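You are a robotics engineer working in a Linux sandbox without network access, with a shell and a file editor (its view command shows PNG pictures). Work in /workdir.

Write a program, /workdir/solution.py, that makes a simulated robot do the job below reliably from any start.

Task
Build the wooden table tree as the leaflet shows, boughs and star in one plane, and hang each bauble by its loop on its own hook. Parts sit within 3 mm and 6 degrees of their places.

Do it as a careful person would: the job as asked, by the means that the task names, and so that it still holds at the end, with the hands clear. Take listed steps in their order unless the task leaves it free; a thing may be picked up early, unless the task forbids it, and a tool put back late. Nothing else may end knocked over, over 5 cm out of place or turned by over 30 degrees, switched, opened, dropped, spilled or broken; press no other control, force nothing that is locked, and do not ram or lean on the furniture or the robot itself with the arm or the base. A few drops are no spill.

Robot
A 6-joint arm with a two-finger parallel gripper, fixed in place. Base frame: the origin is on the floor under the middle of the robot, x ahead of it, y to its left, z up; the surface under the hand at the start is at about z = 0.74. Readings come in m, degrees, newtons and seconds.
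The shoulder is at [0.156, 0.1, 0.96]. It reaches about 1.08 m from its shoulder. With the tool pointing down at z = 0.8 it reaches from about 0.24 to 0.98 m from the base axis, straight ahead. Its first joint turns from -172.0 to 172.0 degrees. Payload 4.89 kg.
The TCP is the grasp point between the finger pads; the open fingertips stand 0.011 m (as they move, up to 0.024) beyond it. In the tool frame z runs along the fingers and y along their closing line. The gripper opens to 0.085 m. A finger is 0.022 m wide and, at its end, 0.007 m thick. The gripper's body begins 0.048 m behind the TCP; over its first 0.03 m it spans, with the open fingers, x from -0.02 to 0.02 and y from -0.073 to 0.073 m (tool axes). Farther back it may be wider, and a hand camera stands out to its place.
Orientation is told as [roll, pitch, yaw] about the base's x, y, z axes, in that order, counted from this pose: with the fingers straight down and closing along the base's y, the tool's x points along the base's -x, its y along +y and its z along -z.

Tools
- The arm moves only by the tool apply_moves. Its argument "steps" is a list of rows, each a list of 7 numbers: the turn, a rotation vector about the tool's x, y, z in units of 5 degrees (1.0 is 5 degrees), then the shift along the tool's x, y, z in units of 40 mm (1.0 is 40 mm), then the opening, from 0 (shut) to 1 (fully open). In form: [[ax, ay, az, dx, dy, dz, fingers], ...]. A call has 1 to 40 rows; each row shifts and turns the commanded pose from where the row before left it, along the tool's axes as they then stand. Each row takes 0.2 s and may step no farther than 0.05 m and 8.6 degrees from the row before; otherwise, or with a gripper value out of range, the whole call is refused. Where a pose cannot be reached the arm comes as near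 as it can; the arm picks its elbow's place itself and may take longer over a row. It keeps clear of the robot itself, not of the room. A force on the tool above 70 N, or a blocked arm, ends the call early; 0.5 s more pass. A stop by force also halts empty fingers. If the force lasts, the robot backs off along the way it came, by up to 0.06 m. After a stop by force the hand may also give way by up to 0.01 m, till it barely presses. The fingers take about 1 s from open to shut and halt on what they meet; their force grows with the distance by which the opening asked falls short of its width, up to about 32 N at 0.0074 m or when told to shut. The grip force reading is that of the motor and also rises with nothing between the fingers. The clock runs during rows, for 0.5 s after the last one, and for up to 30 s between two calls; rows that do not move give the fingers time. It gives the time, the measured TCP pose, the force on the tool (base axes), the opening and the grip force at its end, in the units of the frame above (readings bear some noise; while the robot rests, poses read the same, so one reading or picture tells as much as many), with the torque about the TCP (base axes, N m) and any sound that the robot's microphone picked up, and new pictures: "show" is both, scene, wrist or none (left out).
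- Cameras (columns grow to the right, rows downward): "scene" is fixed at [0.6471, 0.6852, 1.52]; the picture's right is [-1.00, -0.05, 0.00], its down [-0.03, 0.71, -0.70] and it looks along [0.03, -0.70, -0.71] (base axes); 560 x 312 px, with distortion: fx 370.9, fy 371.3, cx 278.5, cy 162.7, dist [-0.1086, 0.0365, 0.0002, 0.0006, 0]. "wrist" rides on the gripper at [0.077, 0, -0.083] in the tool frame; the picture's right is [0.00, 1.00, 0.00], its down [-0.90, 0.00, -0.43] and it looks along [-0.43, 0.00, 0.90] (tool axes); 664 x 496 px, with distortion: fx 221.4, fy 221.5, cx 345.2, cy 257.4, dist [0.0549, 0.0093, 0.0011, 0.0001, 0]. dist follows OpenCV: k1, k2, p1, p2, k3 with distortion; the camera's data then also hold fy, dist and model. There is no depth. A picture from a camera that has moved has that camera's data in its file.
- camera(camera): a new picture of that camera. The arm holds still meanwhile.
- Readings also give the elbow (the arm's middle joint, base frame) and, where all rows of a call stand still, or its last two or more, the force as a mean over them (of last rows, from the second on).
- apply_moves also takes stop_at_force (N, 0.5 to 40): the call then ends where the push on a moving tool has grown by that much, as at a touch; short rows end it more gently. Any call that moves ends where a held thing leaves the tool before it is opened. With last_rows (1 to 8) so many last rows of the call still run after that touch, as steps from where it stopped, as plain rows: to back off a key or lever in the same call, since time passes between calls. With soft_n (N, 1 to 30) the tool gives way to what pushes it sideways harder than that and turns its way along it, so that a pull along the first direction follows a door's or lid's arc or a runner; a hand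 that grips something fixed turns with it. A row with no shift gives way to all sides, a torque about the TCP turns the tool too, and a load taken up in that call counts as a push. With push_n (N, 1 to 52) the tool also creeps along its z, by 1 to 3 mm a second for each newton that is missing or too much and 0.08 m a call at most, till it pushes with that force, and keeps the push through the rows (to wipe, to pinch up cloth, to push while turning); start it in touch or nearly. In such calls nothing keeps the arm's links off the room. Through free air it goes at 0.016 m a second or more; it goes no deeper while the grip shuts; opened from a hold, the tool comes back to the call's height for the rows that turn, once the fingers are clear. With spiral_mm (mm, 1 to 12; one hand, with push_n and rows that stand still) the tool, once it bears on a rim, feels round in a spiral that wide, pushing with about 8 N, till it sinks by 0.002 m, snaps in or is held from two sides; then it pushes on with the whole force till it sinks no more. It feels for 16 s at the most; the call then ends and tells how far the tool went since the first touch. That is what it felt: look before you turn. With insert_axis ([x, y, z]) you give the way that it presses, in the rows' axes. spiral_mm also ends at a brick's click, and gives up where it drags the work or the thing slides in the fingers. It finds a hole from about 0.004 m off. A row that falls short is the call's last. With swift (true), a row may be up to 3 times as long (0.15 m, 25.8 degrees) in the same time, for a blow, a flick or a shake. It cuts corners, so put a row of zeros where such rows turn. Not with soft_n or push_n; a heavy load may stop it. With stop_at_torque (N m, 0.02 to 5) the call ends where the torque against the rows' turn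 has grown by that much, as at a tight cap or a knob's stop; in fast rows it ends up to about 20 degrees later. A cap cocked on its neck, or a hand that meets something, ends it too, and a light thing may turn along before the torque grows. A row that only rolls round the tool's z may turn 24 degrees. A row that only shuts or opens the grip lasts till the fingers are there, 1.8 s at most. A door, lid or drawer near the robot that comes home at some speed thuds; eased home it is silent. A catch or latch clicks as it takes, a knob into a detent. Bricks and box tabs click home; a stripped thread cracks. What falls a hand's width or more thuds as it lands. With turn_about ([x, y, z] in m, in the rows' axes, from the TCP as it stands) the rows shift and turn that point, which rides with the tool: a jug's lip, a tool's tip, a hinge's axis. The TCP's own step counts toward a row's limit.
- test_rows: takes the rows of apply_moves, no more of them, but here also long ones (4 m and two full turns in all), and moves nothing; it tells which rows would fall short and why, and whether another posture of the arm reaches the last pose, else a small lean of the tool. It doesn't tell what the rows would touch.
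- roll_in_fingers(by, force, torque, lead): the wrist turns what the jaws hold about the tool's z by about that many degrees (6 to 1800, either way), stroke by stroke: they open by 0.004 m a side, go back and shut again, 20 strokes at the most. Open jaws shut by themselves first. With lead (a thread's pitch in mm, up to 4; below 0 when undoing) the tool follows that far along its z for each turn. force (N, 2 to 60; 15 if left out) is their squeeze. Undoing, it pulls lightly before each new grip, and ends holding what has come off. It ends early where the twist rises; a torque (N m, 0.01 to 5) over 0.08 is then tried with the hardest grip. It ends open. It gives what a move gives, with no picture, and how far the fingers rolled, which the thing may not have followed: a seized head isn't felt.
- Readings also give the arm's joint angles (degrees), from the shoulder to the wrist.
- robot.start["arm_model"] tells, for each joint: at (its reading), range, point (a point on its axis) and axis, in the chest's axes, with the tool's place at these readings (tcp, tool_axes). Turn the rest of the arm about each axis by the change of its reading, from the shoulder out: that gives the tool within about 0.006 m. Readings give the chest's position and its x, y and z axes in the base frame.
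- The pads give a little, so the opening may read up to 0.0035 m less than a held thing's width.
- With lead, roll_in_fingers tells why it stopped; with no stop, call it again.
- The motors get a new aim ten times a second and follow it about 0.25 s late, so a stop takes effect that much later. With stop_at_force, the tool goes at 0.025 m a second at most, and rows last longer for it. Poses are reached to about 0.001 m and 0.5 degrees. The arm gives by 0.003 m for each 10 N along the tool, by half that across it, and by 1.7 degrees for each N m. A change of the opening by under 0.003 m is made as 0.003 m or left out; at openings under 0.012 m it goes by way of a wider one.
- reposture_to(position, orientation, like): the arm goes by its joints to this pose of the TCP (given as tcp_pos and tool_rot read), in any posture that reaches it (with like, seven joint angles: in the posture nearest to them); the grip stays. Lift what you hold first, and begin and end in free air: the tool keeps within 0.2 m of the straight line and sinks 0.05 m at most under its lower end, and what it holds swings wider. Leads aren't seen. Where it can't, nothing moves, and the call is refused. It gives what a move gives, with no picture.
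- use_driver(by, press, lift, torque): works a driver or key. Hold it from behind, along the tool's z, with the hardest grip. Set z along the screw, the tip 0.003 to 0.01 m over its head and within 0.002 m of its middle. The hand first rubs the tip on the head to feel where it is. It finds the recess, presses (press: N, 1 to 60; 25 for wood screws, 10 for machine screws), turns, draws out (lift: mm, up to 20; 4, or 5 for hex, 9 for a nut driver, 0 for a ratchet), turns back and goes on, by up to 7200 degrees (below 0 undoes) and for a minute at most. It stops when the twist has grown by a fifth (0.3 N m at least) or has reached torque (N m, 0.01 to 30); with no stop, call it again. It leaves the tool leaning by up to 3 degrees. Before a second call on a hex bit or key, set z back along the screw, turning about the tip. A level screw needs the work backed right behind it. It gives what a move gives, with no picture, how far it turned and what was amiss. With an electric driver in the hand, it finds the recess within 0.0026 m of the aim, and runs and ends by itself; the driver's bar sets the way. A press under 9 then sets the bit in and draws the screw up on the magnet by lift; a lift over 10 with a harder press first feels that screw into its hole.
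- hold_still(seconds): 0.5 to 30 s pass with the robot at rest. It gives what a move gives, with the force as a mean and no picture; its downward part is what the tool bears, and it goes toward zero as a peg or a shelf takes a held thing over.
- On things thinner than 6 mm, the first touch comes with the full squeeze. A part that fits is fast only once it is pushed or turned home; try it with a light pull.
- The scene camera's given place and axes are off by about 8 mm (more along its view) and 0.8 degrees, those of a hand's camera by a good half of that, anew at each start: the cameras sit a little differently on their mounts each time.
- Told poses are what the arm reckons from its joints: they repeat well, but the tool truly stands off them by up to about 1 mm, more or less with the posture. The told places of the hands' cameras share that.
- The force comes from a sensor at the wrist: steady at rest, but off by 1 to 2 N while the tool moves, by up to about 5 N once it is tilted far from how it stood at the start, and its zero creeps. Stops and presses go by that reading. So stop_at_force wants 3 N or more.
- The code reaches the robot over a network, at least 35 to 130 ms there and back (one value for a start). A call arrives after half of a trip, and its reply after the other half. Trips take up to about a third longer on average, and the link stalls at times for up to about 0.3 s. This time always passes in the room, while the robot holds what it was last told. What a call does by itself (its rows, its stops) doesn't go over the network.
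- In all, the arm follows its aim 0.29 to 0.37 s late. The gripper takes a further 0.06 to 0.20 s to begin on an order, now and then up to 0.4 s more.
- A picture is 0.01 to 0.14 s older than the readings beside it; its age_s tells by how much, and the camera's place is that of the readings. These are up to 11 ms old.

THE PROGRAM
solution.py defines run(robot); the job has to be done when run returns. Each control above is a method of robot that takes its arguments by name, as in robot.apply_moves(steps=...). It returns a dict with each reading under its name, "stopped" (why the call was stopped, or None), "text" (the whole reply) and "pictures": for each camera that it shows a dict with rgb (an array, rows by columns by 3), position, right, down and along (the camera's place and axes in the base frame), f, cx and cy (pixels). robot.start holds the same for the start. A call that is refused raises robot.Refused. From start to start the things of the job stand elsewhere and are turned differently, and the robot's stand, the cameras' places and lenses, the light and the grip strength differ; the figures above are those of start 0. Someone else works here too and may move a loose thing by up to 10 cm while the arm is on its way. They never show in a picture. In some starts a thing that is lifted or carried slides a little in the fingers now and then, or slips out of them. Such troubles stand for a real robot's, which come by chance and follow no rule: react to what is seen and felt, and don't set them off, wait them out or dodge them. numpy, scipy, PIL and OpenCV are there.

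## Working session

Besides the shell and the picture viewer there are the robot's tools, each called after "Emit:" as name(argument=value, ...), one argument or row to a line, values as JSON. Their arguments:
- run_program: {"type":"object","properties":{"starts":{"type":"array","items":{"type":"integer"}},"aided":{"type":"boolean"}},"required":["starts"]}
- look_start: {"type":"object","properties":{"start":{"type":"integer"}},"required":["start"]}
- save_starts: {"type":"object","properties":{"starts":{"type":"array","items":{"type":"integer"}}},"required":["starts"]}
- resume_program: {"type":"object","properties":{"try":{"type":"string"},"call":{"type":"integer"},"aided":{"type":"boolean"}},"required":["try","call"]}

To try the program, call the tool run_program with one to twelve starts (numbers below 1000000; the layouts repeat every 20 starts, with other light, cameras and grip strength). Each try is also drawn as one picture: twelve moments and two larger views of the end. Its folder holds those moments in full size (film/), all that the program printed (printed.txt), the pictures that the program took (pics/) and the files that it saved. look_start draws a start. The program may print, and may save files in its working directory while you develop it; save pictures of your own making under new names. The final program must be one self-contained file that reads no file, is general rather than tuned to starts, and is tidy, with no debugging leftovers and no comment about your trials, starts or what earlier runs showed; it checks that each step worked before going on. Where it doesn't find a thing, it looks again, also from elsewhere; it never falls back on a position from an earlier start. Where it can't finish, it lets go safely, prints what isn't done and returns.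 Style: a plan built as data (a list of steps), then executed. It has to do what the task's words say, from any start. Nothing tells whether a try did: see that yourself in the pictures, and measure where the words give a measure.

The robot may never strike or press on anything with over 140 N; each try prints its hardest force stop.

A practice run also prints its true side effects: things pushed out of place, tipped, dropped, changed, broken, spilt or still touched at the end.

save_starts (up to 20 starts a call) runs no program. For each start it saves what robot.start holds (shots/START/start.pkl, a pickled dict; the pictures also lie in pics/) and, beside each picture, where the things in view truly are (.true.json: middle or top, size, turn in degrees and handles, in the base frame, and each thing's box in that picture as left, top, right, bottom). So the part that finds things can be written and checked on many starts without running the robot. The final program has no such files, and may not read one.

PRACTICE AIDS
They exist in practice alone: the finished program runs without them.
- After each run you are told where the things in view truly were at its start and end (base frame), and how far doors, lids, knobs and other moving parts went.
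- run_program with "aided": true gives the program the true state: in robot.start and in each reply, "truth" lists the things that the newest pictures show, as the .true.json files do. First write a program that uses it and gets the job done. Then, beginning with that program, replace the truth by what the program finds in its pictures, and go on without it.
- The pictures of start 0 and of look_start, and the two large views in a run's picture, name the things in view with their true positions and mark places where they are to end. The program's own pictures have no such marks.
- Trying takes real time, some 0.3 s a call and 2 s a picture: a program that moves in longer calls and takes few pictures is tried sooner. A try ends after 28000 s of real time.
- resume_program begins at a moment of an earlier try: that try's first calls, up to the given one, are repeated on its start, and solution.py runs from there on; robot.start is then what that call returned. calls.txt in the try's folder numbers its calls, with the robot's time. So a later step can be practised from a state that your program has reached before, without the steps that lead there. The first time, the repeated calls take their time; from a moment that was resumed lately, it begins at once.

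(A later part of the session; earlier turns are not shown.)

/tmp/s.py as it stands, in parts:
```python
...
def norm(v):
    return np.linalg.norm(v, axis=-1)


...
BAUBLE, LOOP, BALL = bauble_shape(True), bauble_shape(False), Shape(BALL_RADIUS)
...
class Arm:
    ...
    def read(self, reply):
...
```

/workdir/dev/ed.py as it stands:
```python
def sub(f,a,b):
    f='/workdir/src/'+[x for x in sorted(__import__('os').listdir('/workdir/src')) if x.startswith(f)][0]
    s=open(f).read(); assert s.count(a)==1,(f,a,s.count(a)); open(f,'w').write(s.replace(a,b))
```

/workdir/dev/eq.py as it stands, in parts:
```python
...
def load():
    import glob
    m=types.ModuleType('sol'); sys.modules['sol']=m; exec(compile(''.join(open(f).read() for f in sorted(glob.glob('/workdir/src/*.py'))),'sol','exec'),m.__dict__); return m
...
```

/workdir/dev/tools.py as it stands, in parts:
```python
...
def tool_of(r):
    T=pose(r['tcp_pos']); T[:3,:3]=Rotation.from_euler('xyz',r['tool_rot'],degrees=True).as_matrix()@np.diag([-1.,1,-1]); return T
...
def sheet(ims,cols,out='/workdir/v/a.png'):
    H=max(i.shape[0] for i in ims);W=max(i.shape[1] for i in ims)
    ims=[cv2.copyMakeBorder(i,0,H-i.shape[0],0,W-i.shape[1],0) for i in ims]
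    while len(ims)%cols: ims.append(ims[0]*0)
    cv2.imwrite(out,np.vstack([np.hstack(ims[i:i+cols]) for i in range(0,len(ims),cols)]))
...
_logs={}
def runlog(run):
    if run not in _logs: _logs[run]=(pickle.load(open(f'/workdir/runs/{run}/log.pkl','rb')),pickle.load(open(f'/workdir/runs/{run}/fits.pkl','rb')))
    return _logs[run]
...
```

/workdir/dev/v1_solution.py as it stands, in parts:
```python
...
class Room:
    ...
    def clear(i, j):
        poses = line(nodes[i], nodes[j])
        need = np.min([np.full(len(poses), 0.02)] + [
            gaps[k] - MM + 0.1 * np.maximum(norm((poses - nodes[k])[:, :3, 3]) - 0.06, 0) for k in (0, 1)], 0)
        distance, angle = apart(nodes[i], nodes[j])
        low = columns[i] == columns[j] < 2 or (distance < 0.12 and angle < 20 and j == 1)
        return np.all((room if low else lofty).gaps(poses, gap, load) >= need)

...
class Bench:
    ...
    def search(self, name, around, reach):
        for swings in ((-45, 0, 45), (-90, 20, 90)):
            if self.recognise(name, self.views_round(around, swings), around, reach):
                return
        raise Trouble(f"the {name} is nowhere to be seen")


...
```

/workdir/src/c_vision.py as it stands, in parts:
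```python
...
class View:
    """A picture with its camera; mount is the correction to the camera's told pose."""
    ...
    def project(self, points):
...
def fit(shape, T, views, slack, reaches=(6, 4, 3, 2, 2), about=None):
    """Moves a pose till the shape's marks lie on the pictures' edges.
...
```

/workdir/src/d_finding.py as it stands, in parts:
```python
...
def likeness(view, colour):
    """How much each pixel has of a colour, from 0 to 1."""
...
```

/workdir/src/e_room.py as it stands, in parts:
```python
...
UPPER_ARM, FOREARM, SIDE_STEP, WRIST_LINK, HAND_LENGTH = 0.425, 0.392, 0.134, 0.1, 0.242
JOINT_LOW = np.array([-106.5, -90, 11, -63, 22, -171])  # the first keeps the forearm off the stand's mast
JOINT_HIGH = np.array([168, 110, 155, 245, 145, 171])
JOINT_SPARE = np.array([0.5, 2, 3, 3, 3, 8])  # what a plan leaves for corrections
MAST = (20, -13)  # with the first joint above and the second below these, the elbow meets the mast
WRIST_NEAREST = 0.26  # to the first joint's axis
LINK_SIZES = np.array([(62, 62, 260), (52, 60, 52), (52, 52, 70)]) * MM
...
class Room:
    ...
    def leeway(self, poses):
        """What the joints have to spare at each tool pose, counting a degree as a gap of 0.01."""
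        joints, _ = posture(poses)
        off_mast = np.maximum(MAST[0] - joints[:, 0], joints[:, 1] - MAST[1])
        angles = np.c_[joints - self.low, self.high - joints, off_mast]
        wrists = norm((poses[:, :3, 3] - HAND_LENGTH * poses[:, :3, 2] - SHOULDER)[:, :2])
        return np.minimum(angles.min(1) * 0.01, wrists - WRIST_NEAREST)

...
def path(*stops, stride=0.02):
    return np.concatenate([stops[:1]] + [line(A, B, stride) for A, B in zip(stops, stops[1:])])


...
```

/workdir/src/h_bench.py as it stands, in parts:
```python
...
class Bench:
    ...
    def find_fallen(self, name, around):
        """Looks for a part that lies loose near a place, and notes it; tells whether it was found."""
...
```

```bash
cd /workdir && cat > /tmp/e4.py <<'EOF'
exec(open('dev/ed.py').read())
sub('e_', "JOINT_LOW = np.array([-106.5, -90, 11, -63, 22, -171])  # the first keeps the forearm off the stand's mast",
          "JOINT_LOW = np.array([-108, -90, 11, -63, 22, -171])  # the first keeps the arm off the stand's mast")
sub('e_', "MAST = (20, -13)  # with the first joint above and the second below these, the elbow meets the mast\n",
          "ELBOW_AT_MAST = (20, -13)  # it meets the mast with the first joint above and the second below these\n"
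          "FOREARM_AT_MAST = (-105.2, 0, 130)  # with the first joint below this, and the second below or the third above these\n")
sub('e_', """        off_mast = np.maximum(MAST[0] - joints[:, 0], joints[:, 1] - MAST[1])
        angles = np.c_[joints - self.low, self.high - joints, off_mast]
""", """        elbow, forearm = (joints[:, :2] - ELBOW_AT_MAST).T, (joints[:, :3] - FOREARM_AT_MAST).T
        off_mast = np.maximum(-elbow[0], elbow[1]), np.maximum(forearm[0], np.minimum(forearm[1], -forearm[2]))
        angles = np.column_stack([joints - self.low, self.high - joints, *off_mast])
""")
EOF
python /tmp/e4.py; awk 'length>120' src/*.py; grep -n "MAST" src/*.py
n=$(grep -n "@@ laid red bauble 1" runs/049_start260/trace.txt | head -1 | cut -d: -f1); sed -n "$((n-4)),$((n+75))p" runs/049_start260/trace.txt | cut -c1-230
```

```text
src/e_room.py:10:ELBOW_AT_MAST = (20, -13)  # it meets the mast with the first joint above and the second below these
src/e_room.py:11:FOREARM_AT_MAST = (-105.2, 0, 130)  # with the first joint below this, and the second below or the third above these
src/e_room.py:70:        elbow, forearm = (joints[:, :2] - ELBOW_AT_MAST).T, (joints[:, :3] - FOREARM_AT_MAST).T
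    #120 t=345.9 20r {'stop_at_force': 3.5} [ 411.  -115.   798.4] F[0.4, 0.0, 1.8] gap 0.0276   
== let_go red bauble 1 after #120
    #121 t=347.4 2r  [ 411.  -115.   798.4] F[0.4, 0.0, 1.8] gap 0.0329   
    #122 t=349.8 8r {'show': 'wrist'} [ 394.5 -139.9  850.1] F[0.6, -0.1, 0.7] gap 0.0329   
@@ laid red bauble 1 from 2 mm
== seek red bauble 1 after #122
== find_fallen red bauble 1 after #122
    #123 t=357.9 29r {'show': 'wrist'} [ 386.3  -43.6 1015.2] F[0.4, -1.1, 0.0] gap 0.0329   
    #124 t=361.2 13r {'show': 'wrist'} [ 413.6 -110.4 1024.1] F[0.0, -0.7, 0.1] gap 0.0329   
    #125 t=364.8 14r {'show': 'wrist'} [ 352.9 -149.7 1015.5] F[0.6, -0.2, 1.4] gap 0.0329   
  sightings ['[ 411.76 -109.19  766.  ] yaw 0.00 up [0. 0.]', '[492.76 -10.19 766.  ] yaw 0.00 up [0. 0.]'] 1.1s
    #126 t=371.0 21r {'show': 'wrist'} [ 414.  -115.8  870.3] F[0.0, -0.9, 0.1] gap 0.0329   
    #127 t=374.8 15r {'show': 'wrist'} [ 443.4 -118.8  864.4] F[-0.1, -0.5, 0.6] gap 0.0329   
    #128 t=379.1 17r {'show': 'wrist'} [ 418.3 -105.2  869.5] F[0.5, -0.4, 1.4] gap 0.0329   
  sightings ['[ 413.76 -110.19  766.  ] yaw 0.00 up [0. 0.]'] 1.1s
  fit67 BALL v3 sup 0.56 moved [-1.14  0.3   2.05] [0. 0. 0.] -> [ 414.62 -109.89  777.05] yaw 0.00 up [0. 0.]
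  fit68 BAUBLE v3 sup 0.58 moved [0.11 0.01 0.23] [ 2.81  0.04 -6.65] -> [ 414.53 -109.98  777.28] yaw -120.46 up [-13.32   6.07]
  fit69 BALL v3 sup 0.00 moved [0. 0. 0.] [0. 0. 0.] -> [ 401.76 -122.19  743.  ] yaw 0.00 up [0. 0.]
  fit70 BAUBLE v3 sup 0.47 moved [-0.16  0.3   0.18] [-3.1  -2.5  -0.85] -> [ 401.61 -122.12  743.35] yaw 62.38 up [32.88  7.45]
  fit71 LOOP v3 sup 0.56 moved [0. 0. 0.] [ 0.09 -0.07 -0.18] -> [ 414.53 -109.98  777.28] yaw -120.65 up [-13.36   6.18]
    #129 t=398.1 19r {'show': 'wrist'} [496.4 -15.3 869.4] F[0.0, -0.9, 0.5] gap 0.0329   
    #130 t=401.9 15r {'show': 'wrist'} [499.3 -10.5 869.9] F[0.6, -0.8, 1.6] gap 0.0329   
    #131 t=405.7 15r {'show': 'wrist'} [497.6  -5.2 869.6] F[0.4, -0.5, 1.6] gap 0.0329   
  sightings [] 2.2s
== find_fallen red bauble 1 after #131
    #132 t=412.0 21r {'show': 'wrist'} [ 547.7   58.1 1014.9] F[-0.6, -0.9, 0.6] gap 0.0329   
    #133 t=415.2 12r {'show': 'wrist'} [ 521.     2.4 1015.6] F[0.3, -0.4, 1.5] gap 0.0329   
    #134 t=417.7 9r {'show': 'wrist'} [ 547.5  -53.4 1014.5] F[0.5, -0.2, 1.4] gap 0.0329   
  sightings ['[ 418.17 -104.03  766.  ] yaw 0.00 up [0. 0.]'] 1.2s
    #135 t=423.6 20r {'show': 'wrist'} [ 420.5 -110.4  870. ] F[0.2, -0.6, 0.5] gap 0.0329   
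    #136 t=427.7 16r {'show': 'wrist'} [ 449.7 -113.7  864.4] F[0.2, -0.8, 0.6] gap 0.0329   
    #137 t=431.9 17r {'show': 'wrist'} [424.  -99.9 869.9] F[0.2, -0.4, 1.7] gap 0.0329   
  sightings ['[ 414.17 -108.03  766.  ] yaw 0.00 up [0. 0.]', '[477.17 -45.03 776.  ] yaw 0.00 up [0. 0.]'] 1.7s
  fit72 BALL v3 sup 0.56 moved [ 1.08  0.14 -0.23] [0. 0. 0.] -> [ 415.24 -109.89  776.77] yaw 0.00 up [0. 0.]
  fit73 BAUBLE v3 sup 0.60 moved [-0.05  0.02  0.  ] [ 5.37 -4.45  0.94] -> [ 415.29 -109.87  776.78] yaw -134.31 up [-12.51   6.92]
  fit74 BALL v3 sup 0.00 moved [0. 0. 0.] [0. 0. 0.] -> [ 402.17 -120.03  743.  ] yaw 0.00 up [0. 0.]
  fit75 BAUBLE v3 sup 0.44 moved [ 0.16 -0.15  0.15] [ 1.52  1.74 -0.77] -> [ 402.37 -119.87  743.07] yaw 90.09 up [26.47  1.73]
  fit76 LOOP v3 sup 0.69 moved [0. 0. 0.] [ 0.08 -0.02  0.04] -> [ 415.29 -109.87  776.78] yaw -134.28 up [-12.55   6.99]
== find_fallen red bauble 1 after #137
    #138 t=452.9 27r {'show': 'wrist'} [ 848.5  -27.8 1013.9] F[0.1, -1.0, 0.4] gap 0.0329   
    #139 t=455.4 9r {'show': 'wrist'} [ 815.9  -80.4 1015. ] F[0.3, -0.6, 1.0] gap 0.0329   
    #140 t=458.0 9r {'show': 'wrist'} [ 835.2 -138.1 1014.8] F[0.2, -0.3, 1.1] gap 0.0329   
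  sightings ['[1048.25  234.24  776.  ] yaw 0.00 up [0. 0.]', '[1096.25  261.24  740.  ] yaw 0.00 up [0. 0.]', '[673.25 -50.76 766.  ] yaw 0.00 up [0. 0.]'] 1.8s
    #141 t=463.1 17r {'show': 'wrist'} [999.6 269.4 922. ] F[0.5, -1.4, 1.4] gap 0.0329   
    #142 t=466.4 13r {'show': 'wrist'} [1005.1  224.   988.4] F[-0.2, -0.3, 1.4] gap 0.0329   
    #143 t=469.2 10r {'show': 'wrist'} [1005.6  147.4  970.4] F[0.6, 0.5, 2.2] gap 0.0329   
  sightings ['[1062.25  245.24  766.  ] yaw 0.00 up [0. 0.]'] 2.0s
  fit77 BALL v3 sup 0.43 moved [ 0.89 -1.64  0.16] [0. 0. 0.] -> [1055.14  235.6   791.16] yaw 0.00 up [0. 0.]
  fit78 BAUBLE v3 sup 0.42 moved [-0.11 -0.14  0.06] [ 1.35  3.46 -1.61] -> [1055.29  235.63  791.27] yaw -98.56 up [18.79 53.31]
  fit79 BALL v3 sup 0.41 moved [-1.32 -1.79  1.38] [0. 0. 0.] -> [1072.92  245.44  768.38] yaw 0.00 up [0. 0.]
  fit80 BAUBLE v3 sup 0.38 moved [-0.04  0.46  0.19] [ 0.46 -4.45  0.3 ] -> [1072.69  245.25  768.78] yaw 176.15 up [-19.27  40.33]
  fit81 LOOP v3 sup 0.52 moved [ 0. -0.  0.] [ 0.06  0.21 -0.04] -> [1055.29  235.63  791.27] yaw -98.54 up [18.84 53.25]
    #144 t=490.1 15r {'show': 'wrist'} [1000.9  279.2  933.5] F[0.2, -0.8, 1.8] gap 0.0329   
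  sightings ['[1086.25  284.24  776.  ] yaw 0.00 up [0. 0.]', '[1098.25  224.24  740.  ] yaw 0.00 up [0. 0.]', '[1131.25  281.24  740.  ] yaw 0.00 up [0. 0.]', '[1059.25  239.24  776.  ] yaw 0.00 up [0. 0.]'] 0.4s
  fit82 BALL v1 sup 0.52 moved [ 0.03 -1.49  0.52] [0. 0. 0.] -> [1086.28  282.75  789.52] yaw 0.00 up [0. 0.]
  fit83 BAUBLE v1 sup 0.50 moved [ 0.08 -0.06  0.27] [-0.15  0.02  0.28] -> [1086.14  282.99  789.62] yaw 132.48 up [-31.14  34.36]
  fit84 BALL v1 sup 0.50 moved [-0.18 -0.72 -0.09] [0. 0. 0.] -> [1074.07  289.51  742.91] yaw 0.00 up [0. 0.]
  fit85 BAUBLE v1 sup 0.63 moved [-0.18 -0.14 -0.24] [-1.93 -0.22  0.59] -> [1074.16  289.71  743.16] yaw 22.26 up [-48.44 -23.68]
  fit86 LOOP v1 sup 0.80 moved [ 0. -0.  0.] [-0.05  0.01  0.03] -> [1074.16  289.71  743.16] yaw 22.18 up [-48.42 -23.73]
  way hang red bauble 1 None 0.8s
  way lay red bauble 1 None 1.4s
== take red bauble 1 after #144
  way lay red bauble 1 None 1.7s
!! take: the red bauble 1 cannot be reached where it seems to be
== seek red bauble 1 after #144
== find_fallen red bauble 1 after #144
    #145 t=500.5 5r {'show': 'wrist'} [956.5 369.5 987. ] F[0.7, -1.3, 1.3] gap 0.0329   
    #146 t=503.1 9r {'show': 'wrist'} [938.2 250.7 987. ] F[0.5, -0.4, 2.1] gap 0.0329   
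    #147 t=505.6 9r {'show': 'wrist'} [1000.3  125.  1031.3] F[0.7, 0.5, 1.9] gap 0.0329   
  sightings ['[1096.16  281.71  766.  ] yaw 0.00 up [0. 0.]', '[928.16 455.71 766.  ] yaw 0.00 up [0. 0.]', '[1015.16  371.71  766.  ] yaw 0.00 up [0. 0.]', '[970.16 416.71 766.  ] yaw 0.00 up [0. 0.]'] 1.5s
    #148 t=510.9 16r {'show': 'wrist'} [999.8 298.2 960.1] F[0.4, -1.7, 2.0] gap 0.0329   
  sightings ['[1089.16  280.71  776.  ] yaw 0.00 up [0. 0.]', '[1125.16  277.71  740.  ] yaw 0.00 up [0. 0.]', '[1092.16  220.71  740.  ] yaw 0.00 up [0. 0.]', '[1035.16  277.71  766.  ] yaw 0.00 up [0. 0.]'] 0.4s
  fit87 BALL v1 sup 0.45 moved [-0.11 -1.17  0.34] [0. 0. 0.] -> [1087.05  283.54  789.34] yaw 0.00 up [0. 0.]
  fit88 BAUBLE v1 sup 0.51 moved [ 0.03  0.29 -0.37] [-3.18 -3.44  0.17] -> [1086.88  283.1   789.36] yaw 159.38 up [16.97 41.1 ]
  fit89 BALL v1 sup 0.43 moved [ 1.25 -0.85  1.26] [0. 0. 0.] -> [1102.41  289.85  768.26] yaw 0.00 up [0. 0.]
  fit90 BAUBLE v1 sup 0.46 moved [-0.47 -0.67  0.59] [ 2.95 -3.29 -0.22] -> [1103.02  289.39  768.92] yaw 23.29 up [48.45 18.36]
  fit91 LOOP v1 sup 0.62 moved [ 0. -0.  0.] [-0.08 -0.08 -0.  ] -> [1086.88  283.1   789.36] yaw 159.31 up [17.03 41.03]
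    #149 t=519.7 10r {'show': 'wrist'} [909.8 463.7 868.5] F[0.0, -0.9, 1.7] gap 0.0329   
    #150 t=523.7 16r {'show': 'wrist'} [933.9 458.7 869.2] F[0.5, -0.8, 1.7] gap 0.0329   
    #151 t=527.1 13r {'show': 'wrist'} [907.8 359.8 960.4] F[0.5, 0.3, 1.8] gap 0.0329   
```

```bash
cd /workdir && cat dev/show.py | head -40; python dev/show.py 300 3 049_start260:68:0 049_start260:68:1 049_start260:68:2 049_start260:85:0 2>&1 | tail -3; grep -n "^== find_fallen\|fit.*BAUBLE\|LOOP v[123] \|^!!\|@@" runs/049_start262/trace.txt | awk '/laid silver bauble 1/{f=1} f' | head -50 | cut -c1-170
```

```text
exec(open('/workdir/dev/tools.py').read())
# show.py size cols run:fit[:view] ...   (size<0: whole picture)
size,cols=int(sys.argv[1]),int(sys.argv[2]); ims=[]; run=None
for a in sys.argv[3:]:
    p=a.split(':')
    if '_' in p[0]: run=p.pop(0)
    f,V=fitviews(run,int(p[0]))
    for v in (V if len(p)<2 else [V[int(p[1])]]):
        im=np.ascontiguousarray(draw(v,[(SHAPES[f['shape']],f['pose'])],sc=4 if size>0 else 2,crop=size>0,size=abs(size))[::-1,::-1]); cv2.putText(im,f"{p[0]} #{v.n} {f['support']:.2f}",(3,14),0,0.5,(255,255,0),1); ims.append(im)
sheet(ims,cols)
691:@@ laid silver bauble 1 from 2 mm
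693:== find_fallen silver bauble 1 after #309
703:  fit206 BAUBLE v3 sup 0.60 moved [ 0.71  0.26 -0.42] [2.09 3.97 1.08] -> [872.26 -91.44 766.9 ] yaw -116.29 up [-29.01 -46.13]
705:  fit208 BAUBLE v3 sup 0.62 moved [-0.13 -0.08  0.05] [-4.23 -2.53  1.72] -> [865.05 -98.14 766.97] yaw -11.19 up [-30.41 -43.07]
706:  fit209 LOOP v3 sup 0.66 moved [-0. -0. -0.] [0.05 0.13 0.04] -> [872.26 -91.44 766.9 ] yaw -116.13 up [-29.07 -46.14]
712:  fit211 BAUBLE v3 sup 0.51 moved [-0.22  1.95 -0.6 ] [-0.97 -1.44  0.1 ] -> [ 832.11 -114.47  777.11] yaw 132.15 up [-24.61  25.88]
714:  fit213 BAUBLE v3 sup 0.71 moved [-0.13  0.19 -0.22] [ 1.77 -0.57 -2.22] -> [ 843.12 -108.22  746.39] yaw -42.98 up [-37.09  -8.72]
715:  fit214 LOOP v3 sup 0.51 moved [-0.  0. -0.] [-0.03 -0.08  0.01] -> [ 832.11 -114.47  777.11] yaw 132.16 up [-24.59  25.82]
721:  fit216 BAUBLE v3 sup 0.46 moved [ 0.   -0.05 -0.01] [ 1.2   1.57 -0.25] -> [ 782.83 -180.26  778.77] yaw -0.32 up [38.   -1.21]
723:  fit218 BAUBLE v3 sup 0.50 moved [ 0.12  0.17 -0.17] [ 2.54  3.13 -0.48] -> [ 788.12 -154.97  751.71] yaw -39.70 up [-29.63 -37.56]
724:  fit219 LOOP v3 sup 0.56 moved [ 0. -0. -0.] [ 0.07  0.02 -0.02] -> [ 788.12 -154.97  751.71] yaw -39.69 up [-29.64 -37.61]
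730:  fit221 BAUBLE v3 sup 0.47 moved [-0.53 -0.34  0.06] [ 1.6   1.61 -3.62] -> [ 771.16 -188.29  781.58] yaw 128.98 up [25.16  2.26]
732:  fit223 BAUBLE v3 sup 0.75 moved [ 0.28  0.33 -0.47] [ 3.77  2.02 -2.31] -> [ 780.28 -187.01  756.42] yaw -32.56 up [-40.87 -34.72]
733:  fit224 LOOP v3 sup 0.50 moved [ 0. -0.  0.] [ 0.01 -0.01 -0.09] -> [ 771.16 -188.29  781.58] yaw 128.90 up [25.17  2.26]
734:== find_fallen silver bauble 1 after #324
744:  fit226 BAUBLE v3 sup 0.52 moved [-0.11 -0.01  0.03] [-4.35 -0.11  0.71] -> [998.3  251.59 782.77] yaw -166.00 up [-2.72 56.19]
746:  fit228 BAUBLE v3 sup 0.48 moved [-0.02 -0.03  0.04] [ 0.25 -1.64  9.25] -> [989.65 233.61 762.1 ] yaw -137.98 up [-25.84  47.57]
747:  fit229 LOOP v3 sup 0.57 moved [0. 0. 0.] [-0.05  0.02  0.03] -> [998.3  251.59 782.77] yaw -165.95 up [-2.7  56.18]
753:  fit231 BAUBLE v3 sup 0.54 moved [-0.29 -0.16  0.06] [0.49 0.45 1.5 ] -> [826.13  22.33 777.89] yaw -41.72 up [-37.76 -42.61]
755:  fit233 BAUBLE v3 sup 1.00 moved [ 0.06  0.   -0.18] [0.   1.57 2.58] -> [822.79  -1.62 742.86] yaw -44.96 up [-24.09  -1.09]
756:  fit234 LOOP v3 sup 0.69 moved [0. 0. 0.] [-0.    0.    0.03] -> [826.13  22.33 777.89] yaw -41.72 up [-37.75 -42.61]
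762:  fit236 BAUBLE v3 sup 0.53 moved [0.   0.07 0.23] [-0.68 -0.36  0.53] -> [870.38 -92.   768.45] yaw -42.28 up [-38.17 -41.85]
764:  fit238 BAUBLE v3 sup 0.50 moved [-0.01 -0.01  0.11] [-1.32  0.37 -2.22] -> [869.56 -94.53 766.87] yaw -25.16 up [-37.3 -26.3]
765:  fit239 LOOP v3 sup 0.62 moved [-0.  0.  0.] [-0.03 -0.03  0.01] -> [870.38 -92.   768.45] yaw -42.31 up [-38.19 -41.83]
771:  fit241 BAUBLE v3 sup 0.50 moved [0.17 0.21 0.44] [ 0.74 -5.24 -1.39] -> [ 704.88 -253.6   773.95] yaw -78.69 up [-52.75 -19.95]
773:  fit243 BAUBLE v3 sup 0.51 moved [ 0.01 -0.29  0.21] [-2.75  0.74  1.89] -> [ 700.8  -240.41  742.15] yaw -39.98 up [-14.61 -17.26]
774:  fit244 LOOP v3 sup 0.52 moved [0. 0. 0.] [ 0.05 -0.09 -0.05] -> [ 704.88 -253.6   773.95] yaw -78.79 up [-52.75 -19.91]
775:== find_fallen silver bauble 1 after #339
785:  fit246 BAUBLE v2 sup 0.58 moved [-0.02 -0.5  -0.54] [1.94 0.32 2.61] -> [1057.23  322.21  779.13] yaw 170.74 up [-12.33  23.55]
787:  fit248 BAUBLE v2 sup 0.54 moved [-0.04 -0.06  0.09] [0.79 0.57 0.06] -> [1063.61  323.14  762.42] yaw 171.23 up [25.75 46.53]
788:  fit249 LOOP v2 sup 0.53 moved [0. 0. 0.] [0.24 0.27 0.03] -> [1057.23  322.21  779.13] yaw 170.87 up [-12.52  23.81]
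794:  fit251 BAUBLE v3 sup 0.45 moved [-0.11 -0.34 -0.35] [-0.    3.21  2.19] -> [924.78 341.22 750.69] yaw -177.44 up [-18.85  50.52]
795:  fit252 LOOP v3 sup 0.45 moved [-0. -0.  0.] [0.01 0.02 0.05] -> [924.78 341.22 750.69] yaw -177.38 up [-18.86  50.52]
801:  fit254 BAUBLE v3 sup 0.54 moved [-0.08 -0.17 -0.01] [-1.65  1.48 -5.15] -> [870.55 -92.01 767.9 ] yaw -26.70 up [-36.43 -26.44]
803:  fit256 BAUBLE v3 sup 0.40 moved [-0.13  0.   -0.02] [-0.15  1.76 -0.29] -> [857.73 -76.48 743.1 ] yaw -16.48 up [-14.72 -50.99]
804:  fit257 LOOP v3 sup 0.49 moved [-0.  0.  0.] [0. 0. 0.] -> [857.73 -76.48 743.1 ] yaw -16.48 up [-14.72 -50.99]
805:== find_fallen silver bauble 1 after #350
814:  fit259 BAUBLE v2 sup 0.54 moved [0.21 0.46 0.52] [2.09 2.33 4.93] -> [1056.49  322.65  779.78] yaw 101.64 up [-0.87 27.31]
816:  fit261 BAUBLE v2 sup 0.61 moved [-0.73 -0.67  0.58] [-0.51  0.5  -0.12] -> [1068.19  328.63  766.41] yaw -149.89 up [-12.76  21.1 ]
817:  fit262 LOOP v2 sup 0.59 moved [0. 0. 0.] [0.14 0.06 0.02] -> [1068.19  328.63  766.41] yaw -149.85 up [-12.88  21.19]
822:  fit264 BAUBLE v1 sup 0.71 moved [-0.24  0.03  0.05] [ 1.23 -3.05  0.48] -> [1053.    520.02  759.19] yaw 7.63 up [  2.95 -57.03]
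823:  fit265 LOOP v1 sup 0.73 moved [0. 0. 0.] [ 0.02 -0.08  0.02] -> [1053.    520.02  759.19] yaw 7.52 up [  2.88 -57.03]
828:!! take: the silver bauble 1 cannot be reached where it seems to be
830:== find_fallen silver bauble 1 after #356
838:  fit267 BAUBLE v1 sup 0.89 moved [-0.7   0.45  0.19] [-2.19  3.89  0.77] -> [1050.77  518.99  762.41] yaw 21.97 up [ 21.07 -52.31]
839:  fit268 LOOP v1 sup 0.75 moved [-0.  0.  0.] [-0.04  0.1   0.03] -> [1050.77  518.99  762.41] yaw 22.07 up [ 21.16 -52.26]
844:!! take: the silver bauble 1 cannot be reached where it seems to be
846:== find_fallen silver bauble 1 after #360
854:  fit270 BAUBLE v1 sup 0.81 moved [ 0.7  -0.14  0.09] [-0.17  0.5  -0.31] -> [1071.26  461.19  764.81] yaw -153.48 up [-17.73  53.82]
855:  fit271 LOOP v1 sup 0.67 moved [-0.  0.  0.] [ 0.    0.02 -0.01] -> [1071.26  461.19  764.81] yaw -153.45 up [-17.75  53.82]
```

View /workdir/v/a.png

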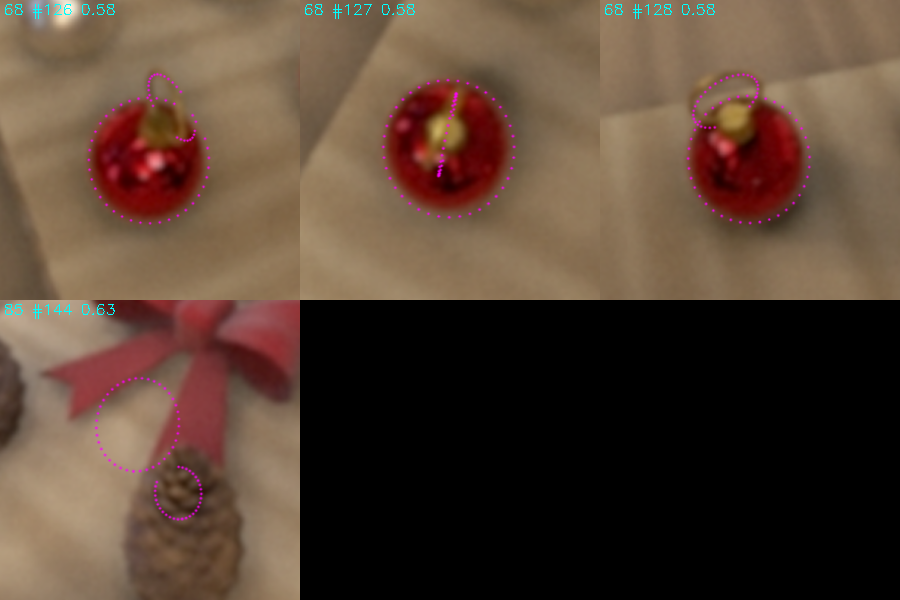

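```bash
cd /workdir && sed -n 676,700p runs/049_start262/trace.txt | cut -c1-260; cat dev/tools.py | head -70; python - <<'EOF'
import pickle
L=pickle.load(open('/workdir/runs/049_start262/log.pkl','rb')); last=None
for l in L:
    for t in l.get('truth',[]):
        if 'board' in t['name'] and t['centre']!=last: last=t['centre']; print(l['n'],t['centre'],t['yaw'])
EOF
```

```text
    #303 t=1165.1 2r  [ 502.5 -214.8  794.8] F[-1.2, 0.7, 0.7] gap 0.0281   
    #304 t=1167.0 6r  [ 502.3 -215.   844.6] F[-0.7, 0.0, -0.7] gap 0.0281   
  way lay silver bauble 1 cost 0.70 lean 30 grip [ 4.97 -0.01 18.49] att [0. 0. 0.] 0.1s
  way lay silver bauble 1 cost 0.70 lean 30 grip [ 4.97 -0.01 18.49] att [0. 0. 0.] 0.0s
    #305 t=1169.0 5r {'show': 'wrist'} [ 502.3 -214.9  856.7] F[-0.8, 0.6, -0.4] gap 0.0281   
  fit202 BAUBLE v1 sup 0.63 moved [-0.21 -0.    0.7 ] [-1.91  0.02 -0.03] -> [ 4.35  0.   18.02] yaw 0.05 up [-28.47  -1.94]
  fit203 BALL v1 sup 0.91 moved [ 0.06 -0.03  0.83] [ 0. -0. -0.] -> [ 4.53  0.03 17.77] yaw 0.02 up [-28.5   -0.03]
  fit204 BAUBLE v1 sup 0.81 moved [-0.15  0.04 -0.05] [-1.55 -0.01  0.19] -> [ 4.42 -0.01 17.88] yaw -0.20 up [-28.38   5.41]
  load  [-0.09  0.01  0.78] [ 5.45 -0.02  0.19]
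  way lay silver bauble 1 cost 0.70 lean 30 grip [ 5.07  1.65 17.63] att [0. 0. 0.] 0.0s
    #306 t=1170.1 1r  [ 503.5 -216.   856.4] F[-0.9, 1.3, -0.5] gap 0.0281   
    #307 t=1175.1 21r {'stop_at_force': 3.5} [ 504.8 -216.6  796.2] F[-0.9, 0.6, 0.5] gap 0.0281   
== let_go silver bauble 1 after #307
    #308 t=1176.5 2r  [ 504.2 -216.1  795.8] F[-0.8, 0.6, -0.2] gap 0.0329   
    #309 t=1178.6 7r {'show': 'wrist'} [ 487.  -240.7  847.7] F[-0.9, 1.0, -0.1] gap 0.0329   
@@ laid silver bauble 1 from 2 mm
== seek silver bauble 1 after #309
== find_fallen silver bauble 1 after #309
    #310 t=1184.0 23r {'show': 'wrist'} [ 489.2 -141.8 1015. ] F[0.3, 0.3, -0.1] gap 0.0329   
    #311 t=1186.6 9r {'show': 'wrist'} [ 441.1 -180.9 1014.8] F[0.0, 0.4, 0.3] gap 0.0329   
    #312 t=1189.2 9r {'show': 'wrist'} [ 440.8 -242.3 1014.5] F[-0.9, 0.5, -0.3] gap 0.0329   
  sightings ['[ 835.29 -108.87  776.  ] yaw 0.00 up [0. 0.]', '[772.29 -36.87 776.  ] yaw 0.00 up [0. 0.]', '[ 766.29 -165.87  766.  ] yaw 0.00 up [0. 0.]', '[ 718.29 -210.87  766.  ] yaw 0.00 up [0. 0.]'] 1.0s
    #313 t=1194.9 19r {'show': 'wrist'} [ 847.2 -128.5  932.6] F[0.3, -0.3, 0.3] gap 0.0329   
    #314 t=1197.5 9r {'show': 'wrist'} [ 858.5 -112.3  933.6] F[0.2, -0.3, -0.3] gap 0.0329   
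    #315 t=1200.5 11r {'show': 'wrist'} [860.1 -86.5 874.5] F[0.2, 0.7, 0.0] gap 0.0329   
import sys,pickle,glob,os,json
sys.path.insert(0,'/workdir/dev')
for f in sorted(glob.glob('/workdir/src/*.py')): exec(compile(open(f).read(),f,'exec'),globals())
np.set_printoptions(precision=2,suppress=True,linewidth=180)
def tool_of(r):
    T=pose(r['tcp_pos']); T[:3,:3]=Rotation.from_euler('xyz',r['tool_rot'],degrees=True).as_matrix()@np.diag([-1.,1,-1]); return T
def loadviews(run,mount):
    return [View(r['pictures']['wrist'],mount,tool_of(r),r['finger_gap']) for r in pickle.load(open(f'/workdir/runs/{run}/log.pkl','rb')) if isinstance(r,dict) and r.get('pictures') and 'wrist' in r['pictures']]
def draw(view,items,sc=3,crop=True,pad=25,size=None,hand=False):
    im=np.ascontiguousarray(view.image.astype(np.uint8)[...,::-1]); im=(255*(im/255.)**0.8).astype(np.uint8)
    im=cv2.resize(im,None,fx=sc,fy=sc,interpolation=cv2.INTER_CUBIC); allp=[]
    for shape,T in items:
        idx,px,n,w=marks_in_sight(view,shape.seen_from(carry(inverse(T),view.eye)),T); allp.append(px)
        for p in px: cv2.circle(im,tuple(np.round(((p+.5)*sc-.5)*16).astype(int)),16,(255,0,255),-1,cv2.LINE_AA,4)
    if hand:
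        s,T=view.blockers[0]
        for c in s.corners:
            P=carry(T,c); P=np.concatenate([a+(b-a)*np.linspace(0,1,12)[:,None] for a in P for b in P]); P=P[(P-view.eye)@view.camera[:3,2]>0.01]
            cv2.polylines(im,[cv2.convexHull((view.project(P)*sc).astype(np.int32))],True,(0,255,255),1)
    if crop and allp and len(np.concatenate(allp)):
        p=np.concatenate(allp); c=(p.min(0)+p.max(0))/2; h=(p.max(0)-p.min(0)).max()/2+pad
        im=cv2.getRectSubPix(im,(int(2*h*sc),int(2*h*sc)),tuple(float(x) for x in c*sc))
    if size: im=cv2.resize(im,(size,int(size*im.shape[0]/im.shape[1])),interpolation=cv2.INTER_AREA)
    return im
def sheet(ims,cols,out='/workdir/v/a.png'):
    H=max(i.shape[0] for i in ims);W=max(i.shape[1] for i in ims)
    ims=[cv2.copyMakeBorder(i,0,H-i.shape[0],0,W-i.shape[1],0) for i in ims]
    while len(ims)%cols: ims.append(ims[0]*0)
    cv2.imwrite(out,np.vstack([np.hstack(ims[i:i+cols]) for i in range(0,len(ims),cols)]))
def sp(T): return f"{np.round(T[:3,3]*1000,2)} yaw {yaw_of(T):.2f} up {np.round(np.degrees(T[:2,2]),2)}"
def survey_run(n): return [os.path.basename(p) for p in glob.glob(f'/workdir/runs/00[789]_start{n}')][0]
def survey(n,mount=None): return loadviews(survey_run(n),mount)
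def truths(n):
    out={}
    for r in pickle.load(open(f'/workdir/runs/{survey_run(n)}/log.pkl','rb')):
        for t in r.get('truth',[]): out[t['name'],tuple(t['centre'])]=t
    return list(out.values())
def true_of(ts,name): return [t for t in ts if name in t['name']]
SHAPES={k:v for k,v in list(globals().items()) if isinstance(v,Shape)}; SHAPES.update({n:k.shape for n,k in KINDS.items() if 'bough' in n})
_logs={}
def runlog(run):
    if run not in _logs: _logs[run]=(pickle.load(open(f'/workdir/runs/{run}/log.pkl','rb')),pickle.load(open(f'/workdir/runs/{run}/fits.pkl','rb')))
    return _logs[run]
def fitviews(run,i):
    L,F=runlog(run); f=F[i]; V=[]
    for n,cam,bl in f['views']:
        r=L[n]; v=View(r['pictures']['wrist'],None,tool_of(r),r['finger_gap']); v.camera=cam; v.n=n; V.append(v.behind(*[(SHAPES[s],P) for s,P in bl if s]))
    return f,V
0 [0.498, -0.245, 0.753] -135.0
35 [0.988, 0.352, 0.754] -135.0
40 [0.498, -0.245, 0.753] -135.0
233 [0.506, -0.252, 0.753] -134.0
```

```bash
cd /workdir && n=$(grep -n "^    #228 " runs/049_start262/trace.txt | cut -d: -f1); sed -n "$((n-14)),$((n+22))p" runs/049_start262/trace.txt | cut -c1-240; cat > dev/t87.py <<'EOF'
exec(open('/workdir/dev/tools.py').read())
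L,F=runlog('049_start262'); ims=[]
for n in (310,311,312):
    v=View(L[n]['pictures']['wrist'],None,tool_of(L[n]),L[n]['finger_gap'])
    p=v.project([[.505,-.210,.776]])[0]
    im=np.ascontiguousarray(v.image.astype(np.uint8)[...,::-1]); lk=cv2.cvtColor((likeness(v,'silver')*255).astype(np.uint8),cv2.COLOR_GRAY2BGR)
    for a in (im,lk): ims.append(cv2.resize(cv2.getRectSubPix(a,(130,130),tuple(map(float,p))),None,fx=3,fy=3,interpolation=cv2.INTER_CUBIC))
sheet(ims[::2]+ims[1::2],3)
EOF
python dev/t87.py
```

```text
    #221 t=831.4 2r {'stop_at_force': 3.5} [584.7  68.7 820.2] F[0.6, -0.8, -0.3] gap 0.0281   
    #222 t=833.0 2r  [584.6  68.7 820.2] F[0.5, -0.7, -0.3] gap 0.042   
    #223 t=835.4 8r {'show': 'wrist'} [576.6  97.5 871.7] F[-0.4, 0.1, -0.3] gap 0.042   
    #224 t=837.6 7r {'show': 'wrist'} [653.9 118.5 871.2] F[-0.3, 0.0, 0.1] gap 0.042   
    #225 t=839.8 7r {'show': 'wrist'} [499.8  76.8 872.1] F[0.6, 0.2, 0.2] gap 0.042   
  fit146 BAUBLE v3 sup 0.76 moved [-0.66  0.01 -1.34] [-0.38  0.46  0.85] -> [585.46  64.3  800.39] yaw -73.77 up [ 0.14 -0.23]
  fit147 LOOP v6 sup 0.78 moved [-0.19  0.05  0.71] [-0.02 -0.15 -0.04] -> [585.46  64.49 801.1 ] yaw -73.82 up [ 0.12 -0.09]
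  twist red bauble 1 0.8 ok True views [223, 224, 225]
  way hang red bauble 2 cost 0.65 lean 20 grip [ 1.93  0.   18.08] att [  0.   0. 180.] 0.2s
== take red bauble 2 after #225
  way hang red bauble 2 cost 0.65 lean 20 grip [ 1.93  0.   18.08] att [  0.   0. 180.] 0.2s
    #226 t=847.3 29r {'show': 'wrist'} [ 382.7 -177.5  843.5] F[-1.2, 0.1, -1.0] gap 0.042   
    #227 t=848.9 4r {'show': 'wrist'} [ 414.7 -209.7  843.6] F[-1.1, 1.8, 0.1] gap 0.042   
  fit148 BAUBLE v2 sup 0.76 moved [-0.71 -0.35 -0.19] [-0.28  0.    0.04] -> [ 416.81 -207.45  775.81] yaw -134.46 up [ 0.2 -0.2]
    #228 t=852.7 15r {'stop_at_force': 3.5, 'show': 'wrist'} [ 415.2 -209.1  794.1] F[-0.8, 0.5, 0.3] gap 0.042   
  fit149 BAUBLE v1 sup 0.78 moved [-0.01 -0.23 -0.2 ] [ 0.16 -1.19 -0.03] -> [ 416.66 -207.28  775.61] yaw -134.49 up [0.92 0.77]
  fit150 BAUBLE v3 sup 0.76 moved [ 0.03 -0.18 -0.2 ] [-0.2  -0.43  0.02] -> [ 416.66 -207.34  775.61] yaw -134.44 up [ 0.64 -0.03]
    #229 t=854.6 2r  [ 415.2 -209.1  794.1] F[-1.0, 0.6, 0.3] gap 0.0276   
    #230 t=856.6 6r  [ 415.2 -208.8  843.2] F[-0.5, 0.6, -0.5] gap 0.0276   
    #231 t=857.6 1r  [ 415.4 -208.9  826.3] F[0.1, 0.5, -0.2] gap 0.0276   
    #232 t=859.0 2r  [ 415.4 -209.   826.2] F[0.1, 0.4, 0.4] gap 0.0365   
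    #233 t=860.9 2r  [ 414.9 -208.9  828.6] F[-0.7, 1.2, 1.5] gap 0.0 stopped in row 1: the held thing left the tool; the commanded pose is now the measured one  
@@ dropped red bauble 2
    #234 t=862.3 3r  [ 414.9 -208.8  828.7] F[-0.4, 1.0, 1.1] gap 0.0   
== set_down red bauble 2 after #234
    #235 t=864.0 2r  [ 414.9 -208.8  828.7] F[-0.1, 0.8, 0.1] gap 0.042   
    #236 t=866.0 6r  [ 400.6 -223.3  884.8] F[-0.4, 0.7, -0.8] gap 0.042   
== seek red bauble 2 after #236
== find_fallen red bauble 2 after #236
    #237 t=871.4 23r {'show': 'wrist'} [ 403.8 -136.1 1015. ] F[0.1, 0.7, 0.0] gap 0.042   
    #238 t=874.2 10r {'show': 'wrist'} [ 417.2 -207.  1023.8] F[-0.5, 0.8, -0.5] gap 0.042   
    #239 t=877.2 11r {'show': 'wrist'} [ 348.3 -232.2 1015.3] F[-0.2, 1.8, -0.2] gap 0.042   
  sightings ['[ 423.48 -215.15  766.  ] yaw 0.00 up [0. 0.]', '[516.48 -71.15 766.  ] yaw 0.00 up [0. 0.]'] 1.0s
    #240 t=882.7 18r {'show': 'wrist'} [ 424.7 -222.3  870.1] F[0.0, 0.0, 0.1] gap 0.042   
    #241 t=886.3 14r {'show': 'wrist'} [ 429.  -218.3  869.6] F[-1.1, -0.2, -0.3] gap 0.042   
    #242 t=890.2 15r {'show': 'wrist'} [ 430.  -213.5  869.7] F[-2.0, 0.6, 0.1] gap 0.042   
  sightings ['[ 422.48 -213.15  766.  ] yaw 0.00 up [0. 0.]'] 1.0s
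```

View /workdir/v/a.png

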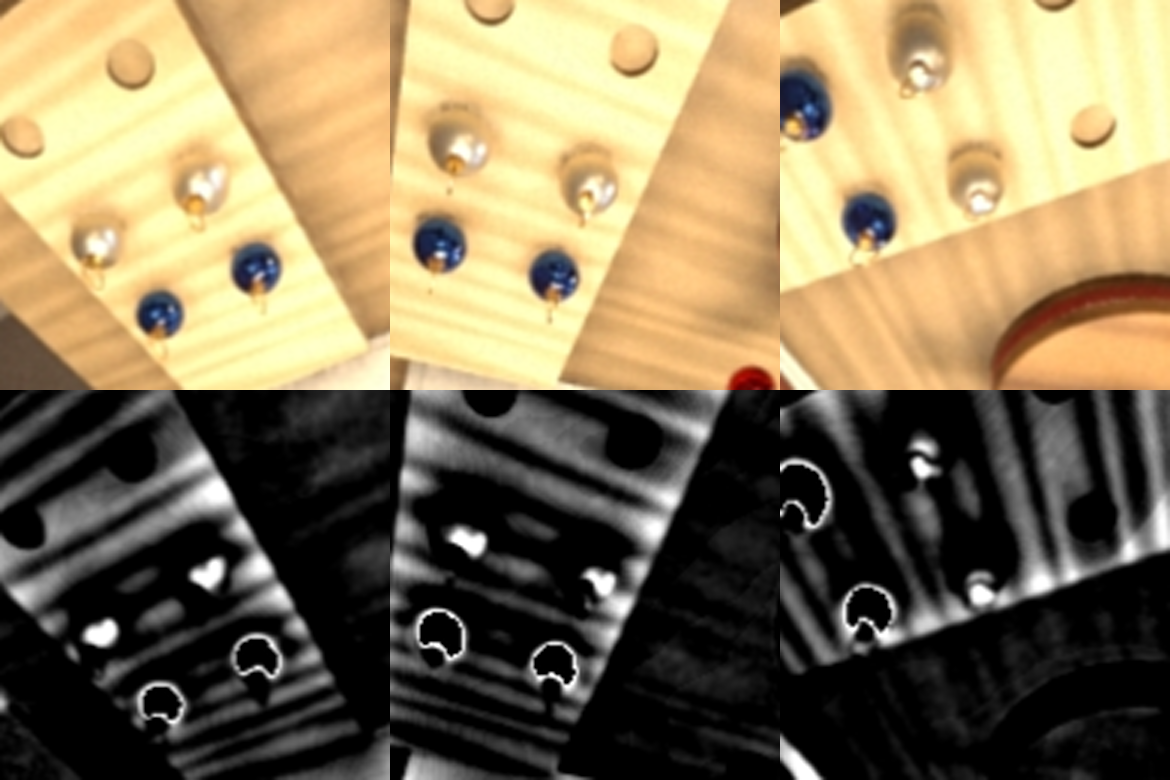

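```bash
cd /workdir && grep -n "held thing left\|has slipped" runs/0[2-4]*/printed.txt | grep -v "02[56]_\|033_\|03[012]_\|029_" | cut -c1-60 | cut -d: -f1 | uniq -c | tr '\n' ' '; echo; for r in 022_start42 023_start54 028_start101 035_start142 049_start267; do grep -B30 "held thing left\|has slipped" runs/$r/trace.txt | grep "^== " | tail -1; done; grep -l "== find_fallen.*bauble" runs/*/trace.txt | tr '\n' ' '
cat > dev/t88.py <<'EOF'
exec(open('/workdir/dev/tools.py').read())
# dataset of fallen-bauble searches: for every find_fallen its views, blockers and the truth
import re
D=[]
for f in sorted(glob.glob('/workdir/runs/*/trace.txt')):
    run=f.split('/')[3]; txt=open(f).read()
    if not re.search('== find_fallen.*bauble',txt) or not os.path.exists(f'/workdir/runs/{run}/fits.pkl'): continue
    _logs.clear(); L,F=runlog(run); part=None
    if not any('truth' in l for l in L): continue
    for l in txt.split('\n'):
        if l.startswith('== '): part=' '.join(l.split()[2:5]) if 'find_fallen' in l and 'bauble' in l else None
        m=re.match(r'  fit(\d+) BAUBLE',l)
        if m and part:
            i=int(m.group(1)); ft=F[i]; col=part.split()[0]; n=ft['views'][-1][0]
            ts=[t for k in range(max(n-6,0),n+1) for t in L[k].get('truth',[]) if col in t['name'] and 'bauble' in t['name']]
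            d=min([norm(np.array(t['centre'][:2])-ft['pose'][:2,3]) for t in ts]+[1])
            D.append((run,i,part,d,ft['support'],len(ft['views']),ft['pose']))
pickle.dump(D,open('/tmp/fallen.pkl','wb')); print(len(D),sum(d[3]<.012 for d in D))
EOF
python dev/t88.py
```

```text
      1 runs/022_start42/printed.txt       1 runs/023_start54/printed.txt       2 runs/028_start101/printed.txt       1 runs/034_start125/printed.txt       1 runs/035_start142/printed.txt       1 runs/041_start209/printed.txt       2 runs/049_start267/printed.txt 
== take medium bough after #49
== take long bough after #31
== lay long bough after #121
== seat long bough after #37
== take short bough after #83
runs/021_start25/trace.txt runs/023_start43/trace.txt runs/025_start60/trace.txt runs/025_start61/trace.txt runs/025_start66/trace.txt runs/025_start67/trace.txt runs/025_start68/trace.txt runs/026_start69/trace.txt runs/026_start74/trace.txt runs/026_start79/trace.txt runs/028_start103/trace.txt runs/034_start123/trace.txt runs/036_start163/trace.txt runs/044_start245/trace.txt runs/045_start253/trace.txt runs/046_start253/trace.txt runs/047_start253/trace.txt runs/048_start253/trace.txt runs/049_start260/trace.txt runs/049_start262/trace.txt runs/049_start265/trace.txt runs/049_start267/trace.txt runs/049_start271/trace.txt runs/049_start274/trace.txt 271 109
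```

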